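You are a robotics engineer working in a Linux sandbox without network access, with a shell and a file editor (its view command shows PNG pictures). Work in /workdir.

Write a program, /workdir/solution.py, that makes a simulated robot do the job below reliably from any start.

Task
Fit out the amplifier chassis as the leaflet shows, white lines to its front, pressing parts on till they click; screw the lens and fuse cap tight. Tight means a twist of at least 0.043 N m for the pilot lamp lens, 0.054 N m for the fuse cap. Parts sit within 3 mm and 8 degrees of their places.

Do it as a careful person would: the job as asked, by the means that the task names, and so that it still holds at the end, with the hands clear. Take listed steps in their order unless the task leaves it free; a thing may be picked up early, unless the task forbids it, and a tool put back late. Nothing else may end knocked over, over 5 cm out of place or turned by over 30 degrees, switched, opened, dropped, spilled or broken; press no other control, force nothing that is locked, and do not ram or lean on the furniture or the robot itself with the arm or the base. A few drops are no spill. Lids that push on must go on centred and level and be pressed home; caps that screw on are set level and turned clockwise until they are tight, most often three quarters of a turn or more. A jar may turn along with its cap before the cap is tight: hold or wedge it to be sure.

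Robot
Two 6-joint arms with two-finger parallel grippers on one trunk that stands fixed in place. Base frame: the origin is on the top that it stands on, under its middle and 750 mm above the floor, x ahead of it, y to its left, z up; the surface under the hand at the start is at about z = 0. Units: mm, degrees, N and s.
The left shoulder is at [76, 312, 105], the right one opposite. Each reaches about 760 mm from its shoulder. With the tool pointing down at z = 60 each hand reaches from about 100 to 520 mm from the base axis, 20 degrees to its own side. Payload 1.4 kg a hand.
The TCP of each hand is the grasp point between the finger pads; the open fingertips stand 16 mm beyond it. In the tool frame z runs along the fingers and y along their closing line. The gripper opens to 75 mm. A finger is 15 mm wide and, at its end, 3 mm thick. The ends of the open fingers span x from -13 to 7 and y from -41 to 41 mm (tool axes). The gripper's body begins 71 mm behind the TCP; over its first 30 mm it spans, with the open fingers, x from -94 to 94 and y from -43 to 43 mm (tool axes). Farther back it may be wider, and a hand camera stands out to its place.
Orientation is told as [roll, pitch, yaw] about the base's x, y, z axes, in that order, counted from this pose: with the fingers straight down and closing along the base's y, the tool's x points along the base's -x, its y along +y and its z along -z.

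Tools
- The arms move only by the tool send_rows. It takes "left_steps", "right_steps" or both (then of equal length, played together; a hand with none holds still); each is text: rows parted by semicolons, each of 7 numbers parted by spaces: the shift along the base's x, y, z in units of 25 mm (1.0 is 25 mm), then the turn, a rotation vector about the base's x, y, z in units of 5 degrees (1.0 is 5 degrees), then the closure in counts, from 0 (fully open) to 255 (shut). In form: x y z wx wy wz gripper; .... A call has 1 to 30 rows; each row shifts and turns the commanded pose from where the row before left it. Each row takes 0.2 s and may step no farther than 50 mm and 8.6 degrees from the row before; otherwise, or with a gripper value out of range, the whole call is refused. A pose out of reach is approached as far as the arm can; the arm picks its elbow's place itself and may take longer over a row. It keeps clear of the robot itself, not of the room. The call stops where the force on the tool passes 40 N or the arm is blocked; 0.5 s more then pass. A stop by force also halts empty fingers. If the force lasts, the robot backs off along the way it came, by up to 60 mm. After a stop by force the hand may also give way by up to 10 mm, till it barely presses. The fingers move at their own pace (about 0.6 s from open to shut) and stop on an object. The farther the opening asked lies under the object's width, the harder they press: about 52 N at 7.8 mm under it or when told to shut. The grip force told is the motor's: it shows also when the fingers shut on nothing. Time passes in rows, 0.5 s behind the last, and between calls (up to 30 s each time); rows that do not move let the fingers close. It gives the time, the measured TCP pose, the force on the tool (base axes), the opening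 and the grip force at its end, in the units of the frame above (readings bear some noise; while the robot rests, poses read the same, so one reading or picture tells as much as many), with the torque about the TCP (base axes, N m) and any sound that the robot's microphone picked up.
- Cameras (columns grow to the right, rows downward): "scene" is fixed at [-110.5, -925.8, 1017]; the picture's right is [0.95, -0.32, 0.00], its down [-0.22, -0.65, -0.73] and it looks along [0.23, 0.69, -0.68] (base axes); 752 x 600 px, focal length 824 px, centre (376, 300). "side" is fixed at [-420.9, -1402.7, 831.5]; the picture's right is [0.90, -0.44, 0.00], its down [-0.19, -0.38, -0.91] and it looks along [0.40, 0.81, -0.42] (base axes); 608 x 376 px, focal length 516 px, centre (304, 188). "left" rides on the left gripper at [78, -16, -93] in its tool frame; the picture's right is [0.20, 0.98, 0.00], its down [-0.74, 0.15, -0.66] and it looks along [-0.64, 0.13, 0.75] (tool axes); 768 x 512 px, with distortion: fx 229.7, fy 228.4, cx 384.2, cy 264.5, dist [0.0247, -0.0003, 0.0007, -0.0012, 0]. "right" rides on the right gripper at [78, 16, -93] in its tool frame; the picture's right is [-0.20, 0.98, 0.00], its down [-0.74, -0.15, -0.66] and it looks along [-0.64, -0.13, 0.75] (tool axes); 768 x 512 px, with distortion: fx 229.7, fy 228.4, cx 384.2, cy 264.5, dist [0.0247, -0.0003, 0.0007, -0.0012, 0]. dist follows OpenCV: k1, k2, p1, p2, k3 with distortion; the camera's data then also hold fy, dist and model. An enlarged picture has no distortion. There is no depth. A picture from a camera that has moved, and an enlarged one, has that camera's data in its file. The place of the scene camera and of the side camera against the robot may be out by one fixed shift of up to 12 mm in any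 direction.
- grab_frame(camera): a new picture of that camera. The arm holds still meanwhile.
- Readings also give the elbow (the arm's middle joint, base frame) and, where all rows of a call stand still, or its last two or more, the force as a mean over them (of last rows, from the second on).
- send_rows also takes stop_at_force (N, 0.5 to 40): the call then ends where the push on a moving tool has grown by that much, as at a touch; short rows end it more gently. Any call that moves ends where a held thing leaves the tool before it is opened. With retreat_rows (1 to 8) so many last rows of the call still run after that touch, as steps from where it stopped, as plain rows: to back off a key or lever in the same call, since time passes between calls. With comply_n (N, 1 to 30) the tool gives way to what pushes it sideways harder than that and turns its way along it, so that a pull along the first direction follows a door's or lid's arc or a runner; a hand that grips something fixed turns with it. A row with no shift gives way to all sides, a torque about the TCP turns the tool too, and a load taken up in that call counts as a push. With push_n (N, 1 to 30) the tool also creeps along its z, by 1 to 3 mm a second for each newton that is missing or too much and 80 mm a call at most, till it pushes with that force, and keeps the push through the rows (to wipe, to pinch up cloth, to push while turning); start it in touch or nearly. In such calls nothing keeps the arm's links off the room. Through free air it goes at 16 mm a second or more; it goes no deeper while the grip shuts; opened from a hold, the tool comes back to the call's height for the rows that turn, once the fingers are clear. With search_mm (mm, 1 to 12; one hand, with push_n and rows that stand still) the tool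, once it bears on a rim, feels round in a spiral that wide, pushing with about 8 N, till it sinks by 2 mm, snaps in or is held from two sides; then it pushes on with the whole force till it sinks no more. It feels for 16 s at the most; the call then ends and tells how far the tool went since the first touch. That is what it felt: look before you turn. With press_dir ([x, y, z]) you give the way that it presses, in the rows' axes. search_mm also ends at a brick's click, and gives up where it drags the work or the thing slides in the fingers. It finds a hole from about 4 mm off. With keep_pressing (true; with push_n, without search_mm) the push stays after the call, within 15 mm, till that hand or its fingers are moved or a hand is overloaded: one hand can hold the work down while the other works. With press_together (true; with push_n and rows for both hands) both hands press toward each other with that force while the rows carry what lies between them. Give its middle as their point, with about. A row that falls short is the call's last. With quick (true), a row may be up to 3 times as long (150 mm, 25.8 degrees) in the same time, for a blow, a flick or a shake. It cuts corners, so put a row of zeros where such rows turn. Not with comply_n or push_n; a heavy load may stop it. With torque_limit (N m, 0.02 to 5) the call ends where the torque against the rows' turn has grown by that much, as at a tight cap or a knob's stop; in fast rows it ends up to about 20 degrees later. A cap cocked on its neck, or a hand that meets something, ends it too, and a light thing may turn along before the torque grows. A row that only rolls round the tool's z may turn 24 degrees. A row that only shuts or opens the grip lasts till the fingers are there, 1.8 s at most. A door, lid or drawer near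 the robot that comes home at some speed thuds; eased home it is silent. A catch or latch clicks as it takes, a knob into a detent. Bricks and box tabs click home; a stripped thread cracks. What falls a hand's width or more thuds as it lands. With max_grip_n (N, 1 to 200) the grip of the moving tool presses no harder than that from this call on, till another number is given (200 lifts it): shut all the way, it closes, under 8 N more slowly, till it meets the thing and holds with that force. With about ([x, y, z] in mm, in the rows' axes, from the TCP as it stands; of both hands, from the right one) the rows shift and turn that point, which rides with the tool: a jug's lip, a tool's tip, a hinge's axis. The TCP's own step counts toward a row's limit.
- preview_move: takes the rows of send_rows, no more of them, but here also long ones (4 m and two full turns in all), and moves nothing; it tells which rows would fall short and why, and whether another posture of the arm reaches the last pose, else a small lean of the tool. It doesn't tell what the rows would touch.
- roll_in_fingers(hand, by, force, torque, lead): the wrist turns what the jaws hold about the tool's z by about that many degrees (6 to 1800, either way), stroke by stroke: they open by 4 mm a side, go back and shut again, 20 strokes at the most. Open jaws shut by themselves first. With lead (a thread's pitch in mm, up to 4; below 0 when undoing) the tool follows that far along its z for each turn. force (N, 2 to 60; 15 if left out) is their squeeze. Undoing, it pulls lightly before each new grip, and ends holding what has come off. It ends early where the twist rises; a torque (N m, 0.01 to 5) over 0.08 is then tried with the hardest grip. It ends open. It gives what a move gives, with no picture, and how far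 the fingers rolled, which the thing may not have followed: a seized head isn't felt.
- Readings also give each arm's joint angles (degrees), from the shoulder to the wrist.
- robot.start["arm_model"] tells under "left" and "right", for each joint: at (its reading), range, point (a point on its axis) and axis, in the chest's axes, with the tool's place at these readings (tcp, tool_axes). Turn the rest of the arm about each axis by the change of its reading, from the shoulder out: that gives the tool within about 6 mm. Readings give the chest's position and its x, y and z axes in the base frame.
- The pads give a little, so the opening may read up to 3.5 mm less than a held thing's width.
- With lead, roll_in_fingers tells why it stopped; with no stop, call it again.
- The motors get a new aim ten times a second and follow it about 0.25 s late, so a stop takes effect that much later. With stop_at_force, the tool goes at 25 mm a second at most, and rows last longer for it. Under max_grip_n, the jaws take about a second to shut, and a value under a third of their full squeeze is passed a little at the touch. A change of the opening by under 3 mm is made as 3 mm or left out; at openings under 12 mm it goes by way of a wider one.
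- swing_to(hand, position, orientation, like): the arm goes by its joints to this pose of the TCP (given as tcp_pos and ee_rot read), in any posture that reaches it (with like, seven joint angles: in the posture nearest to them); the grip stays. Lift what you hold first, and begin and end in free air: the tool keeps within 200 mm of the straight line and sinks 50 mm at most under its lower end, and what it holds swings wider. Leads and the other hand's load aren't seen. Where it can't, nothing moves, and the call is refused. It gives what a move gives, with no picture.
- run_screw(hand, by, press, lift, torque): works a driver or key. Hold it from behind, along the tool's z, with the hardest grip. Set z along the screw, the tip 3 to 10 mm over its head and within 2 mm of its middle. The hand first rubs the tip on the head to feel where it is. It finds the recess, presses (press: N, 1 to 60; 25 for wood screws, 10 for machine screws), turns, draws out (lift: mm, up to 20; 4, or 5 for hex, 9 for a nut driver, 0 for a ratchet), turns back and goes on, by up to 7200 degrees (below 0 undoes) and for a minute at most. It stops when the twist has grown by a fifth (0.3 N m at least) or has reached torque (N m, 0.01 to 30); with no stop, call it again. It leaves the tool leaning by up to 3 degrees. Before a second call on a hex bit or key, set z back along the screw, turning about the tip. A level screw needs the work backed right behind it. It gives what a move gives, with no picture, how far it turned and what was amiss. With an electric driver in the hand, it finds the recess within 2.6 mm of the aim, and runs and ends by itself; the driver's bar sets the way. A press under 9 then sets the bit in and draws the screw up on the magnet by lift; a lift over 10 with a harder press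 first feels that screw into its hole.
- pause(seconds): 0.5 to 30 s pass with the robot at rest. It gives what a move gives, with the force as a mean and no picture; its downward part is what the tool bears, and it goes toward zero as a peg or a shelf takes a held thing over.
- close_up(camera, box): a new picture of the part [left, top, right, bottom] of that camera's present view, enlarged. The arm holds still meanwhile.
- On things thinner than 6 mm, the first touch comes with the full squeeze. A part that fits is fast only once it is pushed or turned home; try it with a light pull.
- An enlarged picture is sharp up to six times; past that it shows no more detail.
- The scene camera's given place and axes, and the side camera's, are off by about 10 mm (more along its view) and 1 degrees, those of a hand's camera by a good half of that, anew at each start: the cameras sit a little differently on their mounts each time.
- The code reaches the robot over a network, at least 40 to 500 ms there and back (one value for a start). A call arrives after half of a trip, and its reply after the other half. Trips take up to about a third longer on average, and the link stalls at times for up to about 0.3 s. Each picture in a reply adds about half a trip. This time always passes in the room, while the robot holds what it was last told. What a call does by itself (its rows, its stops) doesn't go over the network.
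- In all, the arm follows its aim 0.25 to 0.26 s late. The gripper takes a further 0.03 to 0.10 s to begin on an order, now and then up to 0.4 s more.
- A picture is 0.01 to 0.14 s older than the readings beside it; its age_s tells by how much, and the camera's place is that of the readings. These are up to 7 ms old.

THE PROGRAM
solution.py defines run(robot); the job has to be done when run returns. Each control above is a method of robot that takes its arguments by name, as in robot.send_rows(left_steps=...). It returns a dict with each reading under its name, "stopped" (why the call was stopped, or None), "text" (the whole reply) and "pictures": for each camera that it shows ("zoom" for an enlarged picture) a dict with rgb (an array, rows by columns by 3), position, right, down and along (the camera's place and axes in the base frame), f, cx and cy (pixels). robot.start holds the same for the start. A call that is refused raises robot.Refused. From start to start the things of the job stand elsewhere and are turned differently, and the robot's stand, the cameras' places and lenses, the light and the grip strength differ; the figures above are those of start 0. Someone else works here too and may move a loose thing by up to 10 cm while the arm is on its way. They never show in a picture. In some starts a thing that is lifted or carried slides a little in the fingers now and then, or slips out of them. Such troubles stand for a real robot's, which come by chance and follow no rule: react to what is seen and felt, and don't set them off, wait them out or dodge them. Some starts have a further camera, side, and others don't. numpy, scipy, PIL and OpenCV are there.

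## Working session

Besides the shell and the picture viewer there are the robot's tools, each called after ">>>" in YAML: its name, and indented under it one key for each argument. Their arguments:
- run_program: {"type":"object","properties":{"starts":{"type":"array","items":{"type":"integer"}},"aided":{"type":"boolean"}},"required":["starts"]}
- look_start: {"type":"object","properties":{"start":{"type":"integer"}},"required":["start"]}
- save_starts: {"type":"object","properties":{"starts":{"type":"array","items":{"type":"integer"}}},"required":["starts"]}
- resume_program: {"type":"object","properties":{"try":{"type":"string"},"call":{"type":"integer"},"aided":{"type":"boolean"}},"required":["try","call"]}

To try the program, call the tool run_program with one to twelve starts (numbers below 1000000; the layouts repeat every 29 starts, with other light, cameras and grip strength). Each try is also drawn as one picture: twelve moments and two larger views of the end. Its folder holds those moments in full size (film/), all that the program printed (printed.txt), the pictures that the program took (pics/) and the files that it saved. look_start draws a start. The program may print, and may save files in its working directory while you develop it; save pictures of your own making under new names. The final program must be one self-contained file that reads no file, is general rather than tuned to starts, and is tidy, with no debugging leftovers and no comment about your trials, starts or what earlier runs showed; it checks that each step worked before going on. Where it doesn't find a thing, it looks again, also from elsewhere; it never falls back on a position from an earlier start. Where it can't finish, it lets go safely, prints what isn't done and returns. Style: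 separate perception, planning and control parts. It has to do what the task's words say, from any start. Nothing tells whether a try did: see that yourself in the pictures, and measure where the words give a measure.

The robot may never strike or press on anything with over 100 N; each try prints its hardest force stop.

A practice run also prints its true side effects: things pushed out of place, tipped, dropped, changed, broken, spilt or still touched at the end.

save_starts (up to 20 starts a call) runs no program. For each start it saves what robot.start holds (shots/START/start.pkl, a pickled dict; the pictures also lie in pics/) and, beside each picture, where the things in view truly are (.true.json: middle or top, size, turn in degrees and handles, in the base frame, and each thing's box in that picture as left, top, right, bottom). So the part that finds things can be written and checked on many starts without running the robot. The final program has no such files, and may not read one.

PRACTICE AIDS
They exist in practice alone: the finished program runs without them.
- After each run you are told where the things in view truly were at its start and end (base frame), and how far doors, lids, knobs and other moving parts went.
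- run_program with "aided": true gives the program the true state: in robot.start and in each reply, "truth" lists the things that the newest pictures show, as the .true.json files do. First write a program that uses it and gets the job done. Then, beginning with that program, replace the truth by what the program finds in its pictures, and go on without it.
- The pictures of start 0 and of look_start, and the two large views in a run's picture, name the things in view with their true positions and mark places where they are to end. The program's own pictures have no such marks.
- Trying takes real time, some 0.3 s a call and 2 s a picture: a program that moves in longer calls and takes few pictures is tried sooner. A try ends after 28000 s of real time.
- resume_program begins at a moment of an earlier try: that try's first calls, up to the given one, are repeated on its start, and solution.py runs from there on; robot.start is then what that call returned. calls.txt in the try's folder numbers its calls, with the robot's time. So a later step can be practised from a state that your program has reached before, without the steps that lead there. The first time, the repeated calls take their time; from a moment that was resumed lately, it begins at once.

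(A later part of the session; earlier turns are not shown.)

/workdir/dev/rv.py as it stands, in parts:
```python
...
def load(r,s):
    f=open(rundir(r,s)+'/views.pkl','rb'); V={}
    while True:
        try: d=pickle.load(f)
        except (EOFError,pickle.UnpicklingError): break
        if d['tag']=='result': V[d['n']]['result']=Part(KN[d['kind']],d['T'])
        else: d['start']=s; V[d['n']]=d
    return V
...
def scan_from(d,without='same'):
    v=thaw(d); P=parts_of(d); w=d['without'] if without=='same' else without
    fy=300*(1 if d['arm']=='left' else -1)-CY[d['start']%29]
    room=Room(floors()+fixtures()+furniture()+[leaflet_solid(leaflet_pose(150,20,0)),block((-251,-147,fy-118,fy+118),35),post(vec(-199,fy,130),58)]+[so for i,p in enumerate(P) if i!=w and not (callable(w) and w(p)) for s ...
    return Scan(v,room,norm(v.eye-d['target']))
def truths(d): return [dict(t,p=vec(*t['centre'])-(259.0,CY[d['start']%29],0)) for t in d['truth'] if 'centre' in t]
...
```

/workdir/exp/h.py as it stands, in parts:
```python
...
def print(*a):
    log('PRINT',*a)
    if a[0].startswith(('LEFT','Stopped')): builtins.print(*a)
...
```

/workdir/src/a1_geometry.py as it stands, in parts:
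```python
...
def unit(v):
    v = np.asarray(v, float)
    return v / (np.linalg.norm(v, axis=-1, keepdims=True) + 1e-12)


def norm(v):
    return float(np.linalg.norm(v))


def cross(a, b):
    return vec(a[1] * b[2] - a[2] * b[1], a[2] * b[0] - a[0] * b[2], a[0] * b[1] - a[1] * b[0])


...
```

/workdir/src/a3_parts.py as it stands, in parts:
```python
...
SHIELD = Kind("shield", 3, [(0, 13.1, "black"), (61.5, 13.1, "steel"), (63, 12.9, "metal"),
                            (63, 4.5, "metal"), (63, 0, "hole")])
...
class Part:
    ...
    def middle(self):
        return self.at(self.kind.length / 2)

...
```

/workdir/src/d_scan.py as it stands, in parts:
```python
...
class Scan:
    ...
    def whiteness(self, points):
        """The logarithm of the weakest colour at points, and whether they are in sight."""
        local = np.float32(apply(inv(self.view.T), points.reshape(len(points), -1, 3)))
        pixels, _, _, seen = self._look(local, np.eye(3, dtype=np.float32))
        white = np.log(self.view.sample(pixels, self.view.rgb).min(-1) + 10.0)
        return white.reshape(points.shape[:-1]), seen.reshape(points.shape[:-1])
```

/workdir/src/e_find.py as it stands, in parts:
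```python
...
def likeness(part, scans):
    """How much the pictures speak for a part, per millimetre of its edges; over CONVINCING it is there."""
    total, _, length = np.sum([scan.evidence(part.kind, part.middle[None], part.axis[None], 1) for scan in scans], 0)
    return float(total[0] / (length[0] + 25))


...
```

View /workdir/v/a.png

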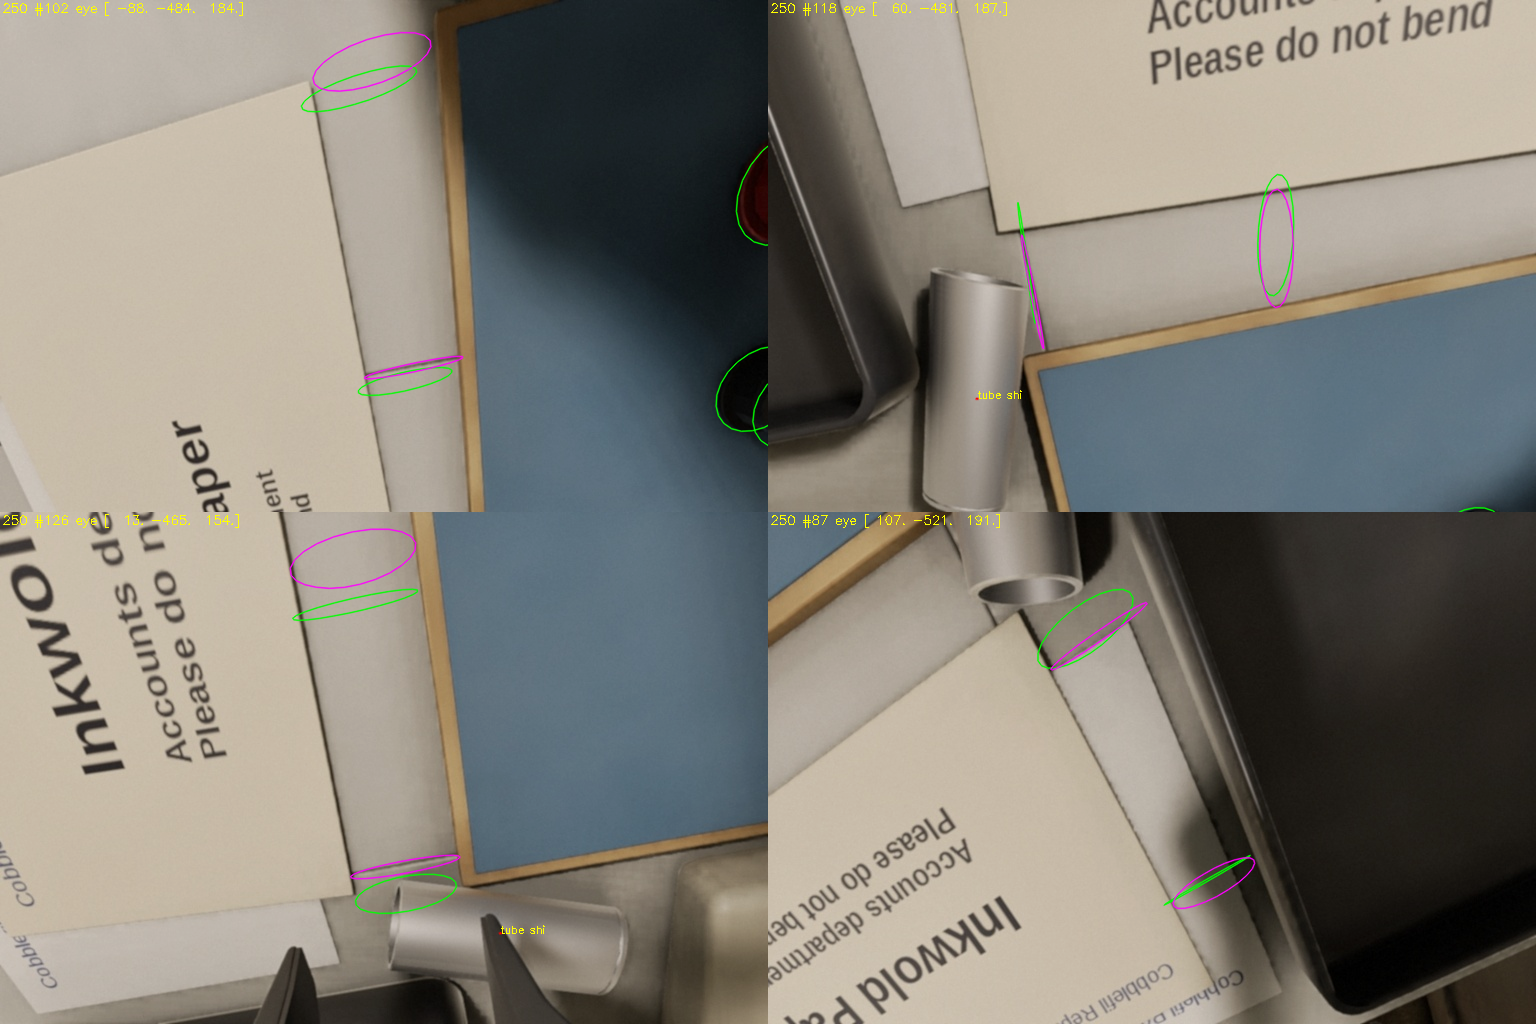

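```bash
cd /workdir; cat src/d_scan.py
```

```text
# ======================================================================================
# Perception: how well a part in a given pose explains a picture
# ======================================================================================

# Mean and spread of warmth (log red/blue), greenness and log brightness; then the share of
# places where what lies behind or round it shows instead.
COLOURS = {
    "mat": ((-0.33, 0.04, 4.3), (0.09, 0.04, 0.7), 0), "table": ((0.16, 0.03, 4.8), (0.11, 0.04, 0.65), 0),
    "wood": ((0.62, 0.08, 4.4), (0.2, 0.05, 0.7), 0), "strip": ((0.9, -0.4, 3.8), (0.3, 0.15, 0.6), 0),
    "steel": ((0.05, 0.02, 4.6), (0.13, 0.04, 0.65), 0.3), "metal": ((0.1, 0.02, 4.9), (0.12, 0.04, 0.5), 0.1),
    "black": ((0.12, 0.02, 3.4), (0.11, 0.05, 0.4), 0.03), "hole": ((0.0, 0.02, 3.1), (0.2, 0.05, 0.5), 0.2),
    "anode": ((0.06, 0.02, 4.3), (0.11, 0.04, 0.4), 0.05), "mica": ((0.12, 0.02, 4.8), (0.13, 0.04, 0.45), 0.2),
    "mirror": ((0.1, 0.02, 4.3), (0.25, 0.05, 0.7), 0.4), "pins": ((0.1, 0.02, 4.2), (0.15, 0.05, 0.6), 0.4),
    "red": ((1.25, -0.55, 3.9), (0.3, 0.16, 0.5), 0.02), "blue": ((-1.05, -0.2, 4.1), (0.3, 0.1, 0.55), 0.02),
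    "amber": ((1.35, 0.08, 4.3), (0.35, 0.12, 0.5), 0.02), "cream": ((0.27, 0.04, 4.9), (0.12, 0.04, 0.5), 0.05),
    "glass": ((0.08, 0.02, 4.6), (0.15, 0.04, 0.5), 0.4)}
MATERIALS = list(COLOURS)


class Probes:
    """Points on a kind of part, in axes that turn with the viewer: x toward it, z along the part.

    Patches tell the colour that is to be expected, edges a line along their tangent. Their weights,
    area and length as seen, are tabled by the angle between the part's axis and the viewer."""

    STEP = 5.0

    def __init__(self, kind):
        self.heights = np.array([0.0] + [h + 1e-3 * i for i, (h, _, _) in enumerate(kind.outline)])
        self.radii = np.array([0.0] + [r for _, r, _ in kind.outline])
        angles = np.radians(np.arange(0, 181, self.STEP))
        self.ways = np.column_stack([np.sin(angles), 0 * angles, np.cos(angles)])
        patches, edges = [], []
        corners = [(0.0, 0.0, None)] + kind.outline
        for (h0, r0, _), (h1, r1, material) in zip(corners[:-1], corners[1:]):
            length = math.hypot(h1 - h0, r1 - r0)
            count = math.ceil(length / 7)
            for t in (np.arange(count) + 0.5) / count:
                h, r = h0 + t * (h1 - h0), r0 + t * (r1 - r0)
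                for u in map(level, range(18, 360, 36)):
                    normal = (u * (h1 - h0) - EZ * (r1 - r0)) / length
                    patches.append((r * u + h * EZ, normal, 0.63 * r * length / count, MATERIALS.index(material)))
            edges += self._sides(h0, r0, h1, r1, 1.0, {"pins": (1, 0.5, 0), "glass": ()}.get(material, (1,)))
            if r1 > 0 and material not in ("pins", "glass") and length > 1.5:
                edges += self._rim(h1, r1, 1.0)
        if kind.glass:
            low, high, r = kind.glass
            edges += self._sides(low, r, high, r, 0.6, (1,)) + self._rim(low, r, 0.4)
        points, normals, areas, materials = map(np.array, zip(*patches))
        weights = np.maximum(self.ways @ normals.T, 0) * areas * self._visible(points)
        used = weights.max(0) > 1
        self.patches, self.patch_weights, self.materials = self._padded(points[used]), weights[:, used].astype(np.float32), materials[used]
        points, tangents, lengths = map(np.array, zip(*edges))
        weights = np.sqrt(1.0001 - (self.ways @ tangents.T) ** 2) * lengths * self._visible(points)
        self.edges, self.edge_weights, self.tangents = self._padded(points), weights.astype(np.float32), tangents.astype(np.float32)

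    @staticmethod
    def _padded(points):
        return np.column_stack([points, np.ones(len(points))]).astype(np.float32)

    @staticmethod
    def _rim(h, r, strength):
        count = 8 if r < 7 else 14
        return [(r * u + h * EZ, cross(EZ, u), strength * 2 * math.pi * r / count) for u in map(level, np.arange(count) * 360 / count)]

    @staticmethod
    def _sides(h0, r0, h1, r1, strength, shares):
        if h1 - h0 < 2 or r0 - r1 > h1 - h0:
            return []
        count = math.ceil((h1 - h0) / 6)
        outs = {(math.sqrt(1 - s * s), sign * s, 0) for s in shares for sign in (1, -1)}
        return [((r0 + t * (r1 - r0)) * vec(*u) + (h0 + t * (h1 - h0)) * EZ, unit((r1 - r0) * vec(*u) + (h1 - h0) * EZ), strength * (h1 - h0) / count)
                for t in (np.arange(count) + 0.5) / count for u in sorted(outs)]

    def _visible(self, points):
        steps = np.geomspace(0.6, 90, 50)[:, None, None]
        seen = []
        for way in self.ways:
            p = points + steps * way
            seen.append(np.all(np.hypot(p[..., 0], p[..., 1]) > np.interp(p[..., 2], self.heights, self.radii, -1, -1) - 0.3, 0))
        return np.array(seen)


probes_of = functools.lru_cache(maxsize=None)(Probes)


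def thin_edges(view):
    """One pixel wide edges, as the cosine and sine of twice their direction, fading where they are weak."""
    smooth = np.log(view.blurred(1.1) + 14.0)
    gx, gy = (cv2.Sobel(smooth, -1, dx, 1 - dx, scale=0.125) for dx in (1, 0))
    mean = np.full((1, 3), 1 / 3, np.float32)
    a, b = cv2.transform(gy * gy - gx * gx, mean), cv2.transform(-2 * gx * gy, mean)
    power = np.hypot(a, b) + 1e-9
    nx, ny = cv2.polarToCart(None, cv2.phase(-a, -b) / 2)
    x, y = np.meshgrid(np.arange(view.width, dtype=np.float32), np.arange(view.height, dtype=np.float32))
    beside = np.maximum(*[cv2.remap(power, x + s * nx, y + s * ny, cv2.INTER_LINEAR) for s in (1, -1)])
    strength = (power > beside) * np.clip(np.log(power / 0.012 ** 2) / 3.2, 0, 1) / power
    return a * strength, b * strength


class Scan:
    """A picture made ready for finding parts at about a distance, against the room that is known."""

    CELL = 4
    BLURS = (2.4, 1.0, 0.4)

    def __init__(self, view, room, distance):
        self.view, self.scale = view, view.f[0] / distance
        self.size = (view.width // self.CELL, view.height // self.CELL)
        grid = (np.stack(np.meshgrid(*map(np.arange, self.size)), -1).reshape(-1, 2) + 0.5) * self.CELL
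        solid, depth = (a.reshape(self.size[::-1]) for a in room.cast(view.eye, view.rays(grid)))
        self.behind = np.array([MATERIALS.index(s.material) if s.material in COLOURS else -1 for s in room.solids])[solid]
        self.depth = depth.astype(np.float32)
        self.free = np.pad(np.ones(np.subtract(self.size[::-1], 2), np.float32), 1)
        self.cover(view.hand, 0.8)
        self.colour_maps = self._colour_maps()
        self.edge_maps = self._edge_maps()

    def cover(self, balls, spare=0.0):
        """Leaves out what these balls (x, y, z, radius) hide."""
        view = self.view
        c = apply(inv(view.T), balls[:, :3])
        for centre, ahead, radius in zip(view.pixels_of(c), c, balls[:, 3]):
            if ahead[2] > 0.5 * norm(ahead) > radius:
                size = (radius + spare) * view.f[0] * norm(ahead) / ahead[2] ** 2
                cv2.circle(self.free, tuple(int(v) for v in centre / self.CELL), round(size / self.CELL), 0, -1)

    def _colour_maps(self):
        """For each material, how much better it explains each place than the room behind does."""
        r, g, b = np.log(cv2.resize(self.view.rgb, self.size, interpolation=cv2.INTER_AREA).astype(np.float32) + 8).transpose(2, 0, 1)
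        colour = np.stack([r - b, g - (r + b) / 2, (r + g + b) / 3], -1)
        mat = (self.behind == 0) & (self.free > 0) & (colour[..., 0] < -0.12)
        if mat.sum() > 500:
            colour[..., :2] -= np.clip(np.median(colour[mat], 0) - COLOURS["mat"][0], -0.12, 0.12)[:2]
        odds = np.array([(1 + np.sum(((colour - np.float32(mean)) / np.float32(spread)) ** 2, -1) / 5) ** -4 / np.prod(spread)
                         for mean, spread, _ in COLOURS.values()])
        room = np.take_along_axis(odds, np.maximum(self.behind, 0)[None], 0)[0]
        room = np.where(self.behind < 0, 0.5 * odds[MATERIALS.index("table")] + 0.3 * odds[MATERIALS.index("black")] + 6, room) + 0.5
        shares = np.float32([share for _, _, share in COLOURS.values()])[:, None, None]
        return (np.clip(np.log((1 - shares) * (odds + 0.5) / room + shares), -2.5, 2.5) * self.free).astype(np.float32).reshape(-1, self.size[0])

    def _edge_maps(self):
        free = cv2.resize(self.free, (self.view.width, self.view.height))
        a, b = thin_edges(self.view)
        thin, maps = cv2.merge([a * free, b * free]), []
        for blur in self.BLURS:
            sigma = max(0.9, blur * self.scale)
            shrink = 2 ** int(min(2, math.log2(max(1, sigma / 1.2))))
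            small = cv2.resize(thin, None, fx=1 / shrink, fy=1 / shrink, interpolation=cv2.INTER_AREA)
            field = cv2.GaussianBlur(small, (0, 0), sigma / shrink) * (2.5 * sigma)
            field /= np.maximum(1, np.hypot(field[..., :1], field[..., 1:]) ** 0.7)
            maps.append((shrink, field))
        return maps

    def _look(self, points, frames, slack=6.0):
        """The pixels of probes, their own directions, and whether nothing known hides them by more than slack."""
        c = points @ frames
        n = c[..., :2] / np.maximum(c[..., 2:], 5)
        pixels = n * np.float32(self.view.f) + np.float32(self.view.centre)
        cells = np.clip(pixels / self.CELL - 0.5, 0, np.float32(self.size) - 1)
        reach = c[..., 2] * np.sqrt(1 + n[..., 0] ** 2 + n[..., 1] ** 2)
        seen = cv2.remap(self.free, cells, None, cv2.INTER_NEAREST) * (cv2.remap(self.depth, cells, None, cv2.INTER_NEAREST) > reach - slack)
        return pixels, cells, n, seen

    def worth(self, spots):
        """How well the picture shows what is round each spot; zero if it does not."""
        seen = self.whiteness(spots[:, None] + 25 * np.array([EX, -EX, EY, -EY, 0 * EX]))[1]
        return seen[:, 4] * seen.mean(1) ** 3 * unit(self.view.eye - spots)[:, 2] / np.linalg.norm(self.view.eye - spots, axis=1)

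    def evidence(self, kind, middles, axes, sharpness):
        """For many poses of a part: how much the picture speaks for each, and the share of its surface
        and the length of its edges that are in sight."""
        probes, view = probes_of(kind), self.view
        toward = unit(view.eye - middles)
        row = np.rint(np.degrees(np.arccos(np.clip(np.sum(axes * toward, 1), -1, 1))) / probes.STEP).astype(int)
        side = unit(np.cross(axes, toward + 1e-6 * EX))
        frames = np.float32(np.stack([np.cross(side, axes), side, axes, middles - axes * kind.length / 2 - view.eye], 1) @ view.T[:3, :3])
        slack = min(6.0, 0.7 * kind.radius)
        _, cells, _, seen = self._look(probes.patches, frames, slack)
        cells[..., 1] += probes.materials * self.size[1]
        weights = probes.patch_weights[row]
        colours = np.sum(cv2.remap(self.colour_maps, cells, None, cv2.INTER_LINEAR) * seen * weights, 1)
        shown = np.sum(seen * weights, 1) / weights.sum(1)
        pixels, _, n, seen = self._look(probes.edges, frames, slack)
        t = probes.tangents @ frames[:, :3]
        dx, dy = t[..., 0] - n[..., 0] * t[..., 2], t[..., 1] - n[..., 1] * t[..., 2]
        shrink, field = self.edge_maps[sharpness]
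        found = cv2.remap(field, pixels / shrink - 0.5, None, cv2.INTER_LINEAR)
        along = (found[..., 0] * (dx * dx - dy * dy) + found[..., 1] * 2 * dx * dy) / (dx * dx + dy * dy + 1e-6)
        lengths = seen * probes.edge_weights[row]
        lines = np.sum((along - (0.3, 0.22, 0.15)[sharpness]) * lengths, 1)
        return lines + (0.08, 0.06, 0.03)[sharpness] * max(1.0, 9 / kind.radius) * colours, shown, lengths.sum(1)

    def whiteness(self, points):
        """The logarithm of the weakest colour at points, and whether they are in sight."""
        local = np.float32(apply(inv(self.view.T), points.reshape(len(points), -1, 3)))
        pixels, _, _, seen = self._look(local, np.eye(3, dtype=np.float32))
        white = np.log(self.view.sample(pixels, self.view.rgb).min(-1) + 10.0)
        return white.reshape(points.shape[:-1]), seen.reshape(points.shape[:-1])
```

```bash
cd /workdir; cat > dev/t91.py <<'EOF'
exec(open('/workdir/dev/rv.py').read())
def shading(part, scan):
    side = unit(cross(part.axis, scan.view.eye - part.middle))
    along, across = np.linspace(-0.35, 0.35, 9) * part.kind.length, np.linspace(-0.72, 0.72, 11) * part.kind.radius
    white, seen = scan.whiteness(part.middle + along[:, None, None] * part.axis + across[:, None] * side)
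    rows=seen.min(1)>0
    return (float(np.ptp(np.median(white[rows],0))) if rows.sum()>1 else 9)
real=[];gh=[]
for r in (31,30):
  for p in sorted(glob.glob(f'/workdir/runs/{r:03d}_start*')):
    s=int(p.split('start')[1]); V=load(r,s)
    for n,d in V.items():
        p=d.get('result')
        if p is not None and p.kind is SHIELD and p.middle[2]<50:
            sc=scan_from(d); l=likeness(p,[sc])
            if l<0.3: continue
            t=min([norm(x['p']-p.middle) for x in truths(d) if x['name'].startswith('tube sh')]+[99])
            (real if t<8 else gh).append((round(shading(p,sc),2),s,n,round(p.tilt),round(l,2)))
print(len(real),sorted(real)[:25]); print(np.percentile([r[0] for r in real],[5,25,50,75])); print(len(gh),sorted(gh))
EOF
timeout 500 python dev/t91.py
```

```text
188 [(0.02, 211, 61, 0, 0.99), (0.03, 207, 79, 90, 0.93), (0.03, 213, 76, 0, 0.8), (0.05, 210, 59, 0, 0.81), (0.05, 232, 69, 0, 0.91), (0.09, 210, 66, 0, 0.47), (0.09, 213, 78, 0, 0.6), (0.11, 211, 63, 0, 0.46), (0.12, 245, 73, 0, 0.85), (0.13, 207, 77, 90, 1.19), (0.13, 210, 64, 0, 0.66), (0.13, 232, 71, 0, 0.5), (0.13, 259, 57, 0, 0.58), (0.15, 257, 84, 0, 0.56), (0.16, 205, 52, 0, 0.64), (0.16, 256, 52, 0, 0.66), (0.18, 210, 61, 0, 0.57), (0.18, 255, 84, 90, 0.66), (0.18, 257, 75, 89, 1.64), (0.19, 211, 66, 0, 0.67), (0.19, 238, 69, 0, 0.55), (0.19, 257, 82, 90, 1.45), (0.2, 251, 64, 0, 0.81), (0.2, 251, 82, 90, 1.55), (0.21, 210, 65, 1, 0.63)]
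[0.13 0.29 0.47 0.71]
29 [(0.03, 221, 92, 84, 0.41), (0.04, 221, 63, 90, 0.47), (0.04, 221, 80, 93, 0.38), (0.05, 221, 85, 82, 0.5), (0.06, 221, 77, 85, 0.49), (0.07, 221, 108, 82, 0.42), (0.12, 221, 60, 84, 0.39), (0.12, 221, 79, 92, 0.32), (0.13, 221, 73, 99, 0.38), (0.13, 221, 88, 84, 0.37), (0.13, 221, 93, 97, 0.36), (0.13, 221, 109, 85, 0.39), (0.13, 250, 118, 84, 0.64), (0.13, 250, 119, 74, 0.59), (0.13, 250, 120, 76, 0.6), (0.14, 221, 78, 98, 0.39), (0.14, 221, 81, 103, 0.37), (0.14, 221, 94, 106, 0.39), (0.14, 221, 104, 109, 0.33), (0.14, 250, 126, 70, 0.62), (0.15, 221, 61, 90, 0.35), (0.15, 221, 89, 90, 0.31), (0.15, 250, 102, 85, 0.52), (0.16, 250, 103, 90, 0.54), (0.17, 221, 64, 101, 0.34), (0.22, 221, 98, 83, 0.47), (0.22, 250, 104, 90, 0.38), (0.26, 221, 72, 85, 0.52), (0.64, 250, 88, 86, 0.31)]
```

```bash
cd /workdir; sed -i 's/^print(len(real),sorted(real).*/print([r for r in sorted(real) if r[3]>45 and r[0]<0.45]); print(sum(r[3]>45 for r in real))/' dev/t91.py; timeout 500 python dev/t91.py
```

```text
[(0.03, 207, 79, 90, 0.93), (0.13, 207, 77, 90, 1.19), (0.18, 255, 84, 90, 0.66), (0.18, 257, 75, 89, 1.64), (0.19, 257, 82, 90, 1.45), (0.2, 251, 82, 90, 1.55), (0.21, 238, 67, 90, 1.57), (0.21, 256, 59, 90, 1.21), (0.23, 250, 63, 90, 0.53), (0.23, 251, 69, 90, 1.56), (0.24, 206, 88, 90, 1.46), (0.24, 215, 62, 90, 0.85), (0.26, 255, 86, 90, 1.53), (0.26, 256, 57, 90, 1.43), (0.27, 213, 88, 90, 1.54), (0.27, 251, 74, 90, 0.38), (0.28, 217, 62, 90, 1.57), (0.28, 217, 71, 90, 1.55), (0.28, 238, 58, 90, 1.33), (0.28, 251, 75, 90, 0.39), (0.29, 253, 61, 90, 1.31), (0.29, 260, 64, 90, 0.34), (0.3, 252, 67, 90, 1.27), (0.3, 257, 74, 90, 1.23), (0.31, 232, 81, 90, 0.67), (0.31, 250, 65, 90, 0.35), (0.32, 213, 92, 90, 0.36), (0.33, 250, 66, 100, 0.34), (0.33,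 255, 88, 90, 1.51), (0.34, 232, 79, 90, 1.34), (0.36, 238, 63, 90, 1.5), (0.37, 217, 61, 91, 1.3), (0.38, 225, 61, 90, 0.43), (0.38, 260, 66, 90, 1.19), (0.39, 253, 62, 88, 1.33), (0.4, 250, 80, 90, 0.58), (0.41, 253, 56, 90, 1.13), (0.41, 255, 79, 90, 1.45), (0.42, 213, 89, 90, 1.3), (0.42, 213, 93, 90, 0.43), (0.42, 250, 79, 90, 0.58), (0.43, 255, 85, 88, 1.3), (0.44, 205, 62, 90, 1.57), (0.44, 213, 91, 90, 0.38), (0.44, 259, 65, 90, 1.4)]
98
```

```bash
cd /workdir; grep -n "out of reach" runs/031_start*/log.txt runs/030_start*/log.txt runs/029_start*/log.txt | cut -c1-260; grep -n "SEAT shaft 3" runs/031_start252/log.txt
```

```text
runs/031_start252/log.txt:489: 833  1340    > left hand out of reach, approached as far as the arm can: row 1 (row 1: the arm would meet the robot's body; short by 4.0 mm and 1.0 degrees)
runs/031_start255/log.txt:543: 911  1542    > left hand out of reach, approached as far as the arm can: row 3 (row 3: the arm would meet the robot's body; short by 5.0 mm and 1.0 degrees)
448: 779  1238 SEAT shaft 3 black knob cpu 109 mem 332 real 2972
```

```bash
cd /workdir; awk '$1>=800 && $1<=880' runs/031_start252/log.txt | grep -v "head pan" | cut -c1-200; echo; awk '$1>=895 && $1<=925' runs/031_start255/log.txt | grep -v "head pan" | cut -c1-200
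```

```text
 800  1273   again #93 cam0.5 True moved 0.3 like 0.90 black kno [ -36.4 -259.2 18.5] t0.0 l166 | err [-0.4 -0.2 0.5] t0 dl0
 804  1278     settle 2.8/0.7 > 1.5/0.3 in 1
 804  1278     close_in True 3 [0.6 0.8 1.2] tcp[-39.8 -257.5 30.3] F[0.2 -0.2 -0.5] Mz-0.03 gap34.3 g0 aim[0.4 -0.7 1.3]
 805  1279   grip moved [0.8 -0.8 0.7] foot[-36.4 -259.2 9.5] t0.0 F[0.4 -2. 0.2] Mz0.01 gap17.9 g50 aim[-0.6 0. 0.6]
 806  1280   taken foot[-38. -257.8 29.8] t0.9 F[-0.4 0.5 -0.5] Mz-0.01 gap17.9 g50 aim[1.7 -0.6 4.6]
 809  1287   inhand #94 cam0.5  by [1.6 -0.1 0.3] like 0.73 black kno [-55.1 68. 91.4] t0.6 l-178 | err [-0.1 1. -0.6] t1 dl1
 811  1290     glide 1 foot[-60.1 69.1 72.7] t0.1 F[-0.9 -0.1 8.8] Mz0.01 gap17.9 g50 aim[1.1 -0.1 -7.7]
 812  1296     rub 1.5 foot[-65.5 69.9 72.6] t1.2 F[-0.7 -0.1 9.7] Mz0.00 gap17.9 g50 aim[-1.6 1.3 -6.3]
 813  1303     rub 1.5 foot[-63.9 70.9 72.6] t0.9 F[-0.8 1. 7.7] Mz-0.01 gap17.9 g50 aim[-2.9 0.4 -6.3]
 814  1309     rub 0.7 foot[-60.4 70.3 72. ] t0.8 F[-0.1 0.7 4.9] Mz0.02 gap17.9 g50 aim[-6.4 1. -5.6]
 815  1316     rub 2.5 foot[-65.2 73.2 72.6] t1.2 F[-0.8 0. 6.7] Mz-0.01 gap17.9 g50 aim[-1.8 -2. -6.3]
 816  1323     rub 1.0 foot[-62.2 68.9 72.9] t0.9 F[-1.3 -2.2 6.3] Mz0.02 gap17.9 g50 aim[-4.8 2.3 -6.6]
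 817  1324     glide 1 foot[-64.2 69.5 76.3] t0.2 F[0.4 0. -1.3] Mz-0.01 gap17.9 g50 aim[-1.8 -0.2 -2.2]
 818  1325     glide 1 foot[-53.3 69.1 73.3] t0.6 F[-0.8 0. -1.2] Mz0.01 gap17.9 g50 aim[1.1 -0.6 0.8]
 819  1326     glide 2 foot[-59.3 70.3 70.4] t0.4 F[-0.1 -0.6 0.6] Mz-0.03 gap17.9 g50 aim[0.2 -1.1 -1.3]
 819  1326   is_caught False
 819  1326   slip_past False
 820  1328     glide 1 foot[-58.6 69.2 76.4] t0.4 F[0.2 0.4 0.1] Mz-0.02 gap17.9 g50 aim[-0.5 0. 2. ]
 820  1328   is_stuck False
 824  1330   inhand #95 cam0.8  by [-0.4 -1.7 -0. ] like 0.58 black kno [-59.3 68.2 88.1] t0.3 l179 | err [-0.3 0.2 -0.9] t1 dl-0
 827  1333     glide 1 foot[-59.4 69.4 64.6] t0.3 F[-0.4 0.4 0.1] Mz0.03 gap17.9 g50 aim[0.2 -0.4 0.4]
 828  1334     glide 1 foot[-60. 68.7 67.2] t1.1 F[2.4 0.7 -0.7] Mz-0.06 gap17.9 g49 aim[-5.6 0.5 -1.3]
 829  1336     glide 1 foot[-58.9 69. 63.9] t1.3 F[-1.8 -0.2 -0.3] Mz0.01 gap17.9 g51 aim[6.3 -0.3 1.9]
 830  1337     glide 2 foot[-59.4 69.1 62.5] t0.3 F[-0.5 0.8 3.8] Mz-0.01 gap17.9 g50 aim[0.3 -0.2 -1.7]
 830  1337   is_caught True
 830  1337   slip_past True
 831  1338   press 12 foot[-60.4 70. 62. ] t0.2 F[0.2 -1.3 10.9] Mz0.02 gap17.9 g50 aim[-14.2 3.2 -11.4] 
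 832  1340   press 20 foot[-61.4 70. 59.9] t0.4 F[-0.3 -0.2 20.5] Mz0.00 gap17.9 g50 aim[-24.3 6.2 -17. ] 
 833  1340    > left hand out of reach, approached as far as the arm can: row 1 (row 1: the arm would meet the robot's body; short by 4.0 mm and 1.0 degrees)
 833  1340   press 28 foot[-61.6 70. 59.9] t0.4 F[-0.1 1. 19. ] Mz-0.03 gap17.9 g50 aim[-35.5 9.3 -25.3] 
 835  1344     glide 1 foot[-49.8 66.3 80.7] t2.6 F[1.1 0.8 0.2] Mz0.01 gap17.9 g50 aim[-8.3 2.6 -6.2]
 835  1344   is_stuck False
 836  1345 PRINT black knob: the black knob does not go onto the shaft 3
 837  1347    get_clear left [-4. 0. 20.1]
 839  1347   inhand #96 cam0.2  by [0.1 0.3 0.2] like 0.56 black kno [-52.5 66.3 113. ] t3.0 l-178 | err [-0.5 -0.7 0. ] t4 dl1
 842  1353   inhand #97 cam0.3  by [0.6 -1.1 -0.5] like 0.77 black kno [-63.7 308.5 32.1] t0.4 l-120 | err [0.3 0.5 0.1] t1 dl1
 843  1355     glide 1 foot[-64.9 311.2 11.2] t0.2 F[0.9 0. 0.2] Mz-0.01 gap17.9 g50 aim[0.2 -1.3 -2.2]
 844  1356     glide 1 foot[-65.1 311.4 9. ] t0.2 F[-0.1 0.7 1.7] Mz0.00 gap17.9 g50 aim[0.2 -1.4 -4. ]
 845  1357     glide 1 foot[-65.1 311.4 8.8] t0.3 F[0.3 1.1 7.4] Mz0.02 gap17.9 g50 aim[0.2 -1.4 -7.8]
 846  1358     glide 1 foot[-66.8 310. 9. ] t0.3 F[0.3 0.1 -1.2] Mz0.02 gap17.9 g50 aim[1.7 -0.1 -0.6]
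 846  1358   touch_down None
 848  1360   release foot[-66.8 310. 9. ] t0.3 F[0.3 0.1 -1.2] Mz0.02 gap17.9 g50 aim[1.7 -0.1 -0.6] moved [0.9 0.7 0.8]
 850  1363    get_clear right [-0.2 -0.2 0.4]
 850  1363  TAKE left SEAT c11.1 [-66.8 310. 18.1] t0 lean12 h22 gap18 tool12>12 to [-59. 69. 61.] t0
 853  1364   again #98 cam0.3 True moved 1.0 like 0.86 black kno [-67. 309.4 18.8] t0.0 l-120 | err [ 0. -0.6 0.8] t0 dl1
 857  1369   grip moved [-0.2 -0.8 -0.6] foot[-67. 309.4 9.8] t0.0 F[-0.4 -0.8 0.9] Mz-0.01 gap17.9 g50 aim[0.4 1.3 0.7]
 858  1370   taken foot[-68.2 308.1 31.4] t0.2 F[-1.5 -0.3 -0.8] Mz0.04 gap17.9 g50 aim[1.3 1.1 3.3]
 861  1376   inhand #99 cam0.8  by [0.3 -0.9 -0.3] like 0.63 black kno [-58.6 67.6 89.1] t0.4 l179 | err [-0.6 0.6 0.1] t2 dl4
 865  1381     glide 1 foot[-58.6 68.6 73.1] t0.6 F[-0.7 1.9 8.8] Mz-0.03 gap17.9 g50 aim[-0.2 0.4 -8.1]
 866  1387     rub 1.5 foot[-60.7 70.2 68.6] t1.4 F[0.2 0.3 -1.2] Mz0.02 gap17.9 g50 aim[-6.6 1.1 -1.9]
 866  1387   slip_past True
 867  1388   press 12 foot[-61.5 70.4 62.9] t1.5 F[1.5 -0.5 4. ] Mz0.06 gap17.9 g50 aim[-13.8 2.9 -6.4] 
 868  1390   press 20 foot[-62.1 70.6 61. ] t1.2 F[1.5 0.5 17.1] Mz0.00 gap17.9 g49 aim[-24.5 5.8 -17.2] 
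 869  1391   press 28 foot[-64.5 71.4 58.9] t2.0 F[0.7 0.8 25.9] Mz-0.03 gap17.9 g50 aim[-33.9 8.2 -23.3] 
 870  1392    > heard: snap
 870  1392   press 35 foot[-65.6 71.6 57.3] t2.3 F[0.2 1. 31.8] Mz0.01 gap17.9 g50 aim[-43.5 10.6 -28.7] CLICK
 872  1396   release foot[-59.9 69.4 62.1] t0.6 F[-0.8 0.7 0.4] Mz0.09 gap17.9 g50 aim[0.6 -0.5 -1.1] moved [0.5 -0.3 -0. ]
 875  1397   inplace #100 cam0.3 True like 0.76 black kno [-59. 69. 70.] t0.0 l177 | err [ 0. 0. -1.] t0 dl0
 875  1397 SEAT shaft 4 black knob cpu 120 mem 332 real 3365
 875  1397  TAKE right park c20.4 [71.4 -394.9 19.2] t0 lean0 h23 gap18 tool0>0 to [-5. -260. 9.] t0
 879  1408   again #101 unplaced cam0.0 True moved 1.3 like 0.89 black kno [ 72.5 -394.7 18.5] t0.0 l23 | err [1.5 0.3 0.5] t0 dl-2

 899  1525     settle 2.1/0.1 > 3.6/0.5 in 2
 899  1525     close_in True 4 [1.3 -0.6 3.3] tcp[13.3 -294.1 30.4] F[-1.3 3.3 -0.6] Mz0.01 gap34.8 g0 aim[0.8 0.2 3.4]
 900  1526   grip moved [1.8 0.8 1.7] foot[16.8 -295.8 8.7] t0.0 F[0.1 -0.4 0.4] Mz0.05 gap18.0 g54 aim[-1. -0.5 1.7]
 901  1528   taken foot[18.2 -295.5 34.3] t0.6 F[-0.9 1.3 -0.7] Mz-0.01 gap18.0 g55 aim[-0.7 0.3 -0.6]
 904  1534   inhand #108 cam1.0  by [1.4 0.4 1.1] like 0.75 black kno [-58.3 116.6 89.7] t0.2 l-178 | err [ 0.7 1.6 -1.3] t0 dl1
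 909  1539     glide 1 foot[-58.3 117.4 67.2] t0.0 F[0.1 -0.1 0.8] Mz0.01 gap17.9 g55 aim[-0.7 -0.4 -2.2]
 909  1539   slip_past True
 910  1540   press 12 foot[-59.8 117.3 61.5] t0.6 F[1.2 -0.1 7.7] Mz-0.02 gap17.9 g55 aim[-15. 3.8 -6.5] 
 911  1542    > left hand out of reach, approached as far as the arm can: row 3 (row 3: the arm would meet the robot's body; short by 5.0 mm and 1.0 degrees)
 911  1542   press 20 foot[-60.4 117.3 60.3] t0.9 F[0.4 0.9 11.6] Mz0.00 gap17.9 g55 aim[-25.8 6.7 -17.9] 
 913  1545     glide 1 foot[-53.9 116.4 75.5] t1.2 F[-0.4 -0.3 0.1] Mz-0.03 gap17.9 g55 aim[-4.6 0.6 -4. ]
 913  1545   is_stuck False
 917  1547   inhand #109 cam0.2  by [-0.3 -0.6 -0.2] like 0.69 black kno [-58.9 117.2 89.4] t0.2 l179 | err [ 1.1 0.2 -0.6] t0 dl-0
 919  1550     glide 1 foot[-58.8 116.6 67.2] t0.2 F[1.2 0.7 0.7] Mz-0.04 gap17.9 g55 aim[-0.2 0.3 -2.2]
 920  1551     glide 1 foot[-59.1 116.4 69.7] t1.1 F[0.7 -0.2 0. ] Mz-0.05 gap17.9 g55 aim[-6.4 0.8 -1.1]
 921  1552     glide 1 foot[-57.6 117.3 66. ] t1.2 F[-0.1 -0.8 -0.5] Mz0.05 gap17.9 g55 aim[5.1 -0.5 2.4]
 922  1553     glide 2 foot[-58.5 116.7 64. ] t0.1 F[0.8 -0.7 0.7] Mz0.00 gap17.9 g55 aim[-0.5 0.3 -0.6]
 922  1553   is_caught True
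 922  1553   slip_past True
 923  1555   press 12 foot[-59.9 116.7 60.9] t0.8 F[0. 0.6 8.7] Mz-0.05 gap17.9 g55 aim[-15. 4.5 -9. ] 
 924  1556    > heard: snap
 924  1556   press 20 foot[-60.2 117. 58.9] t0.9 F[2. -0.2 15.4] Mz0.08 gap17.9 g55 aim[-25.9 7.1 -17.2] CLICK
```

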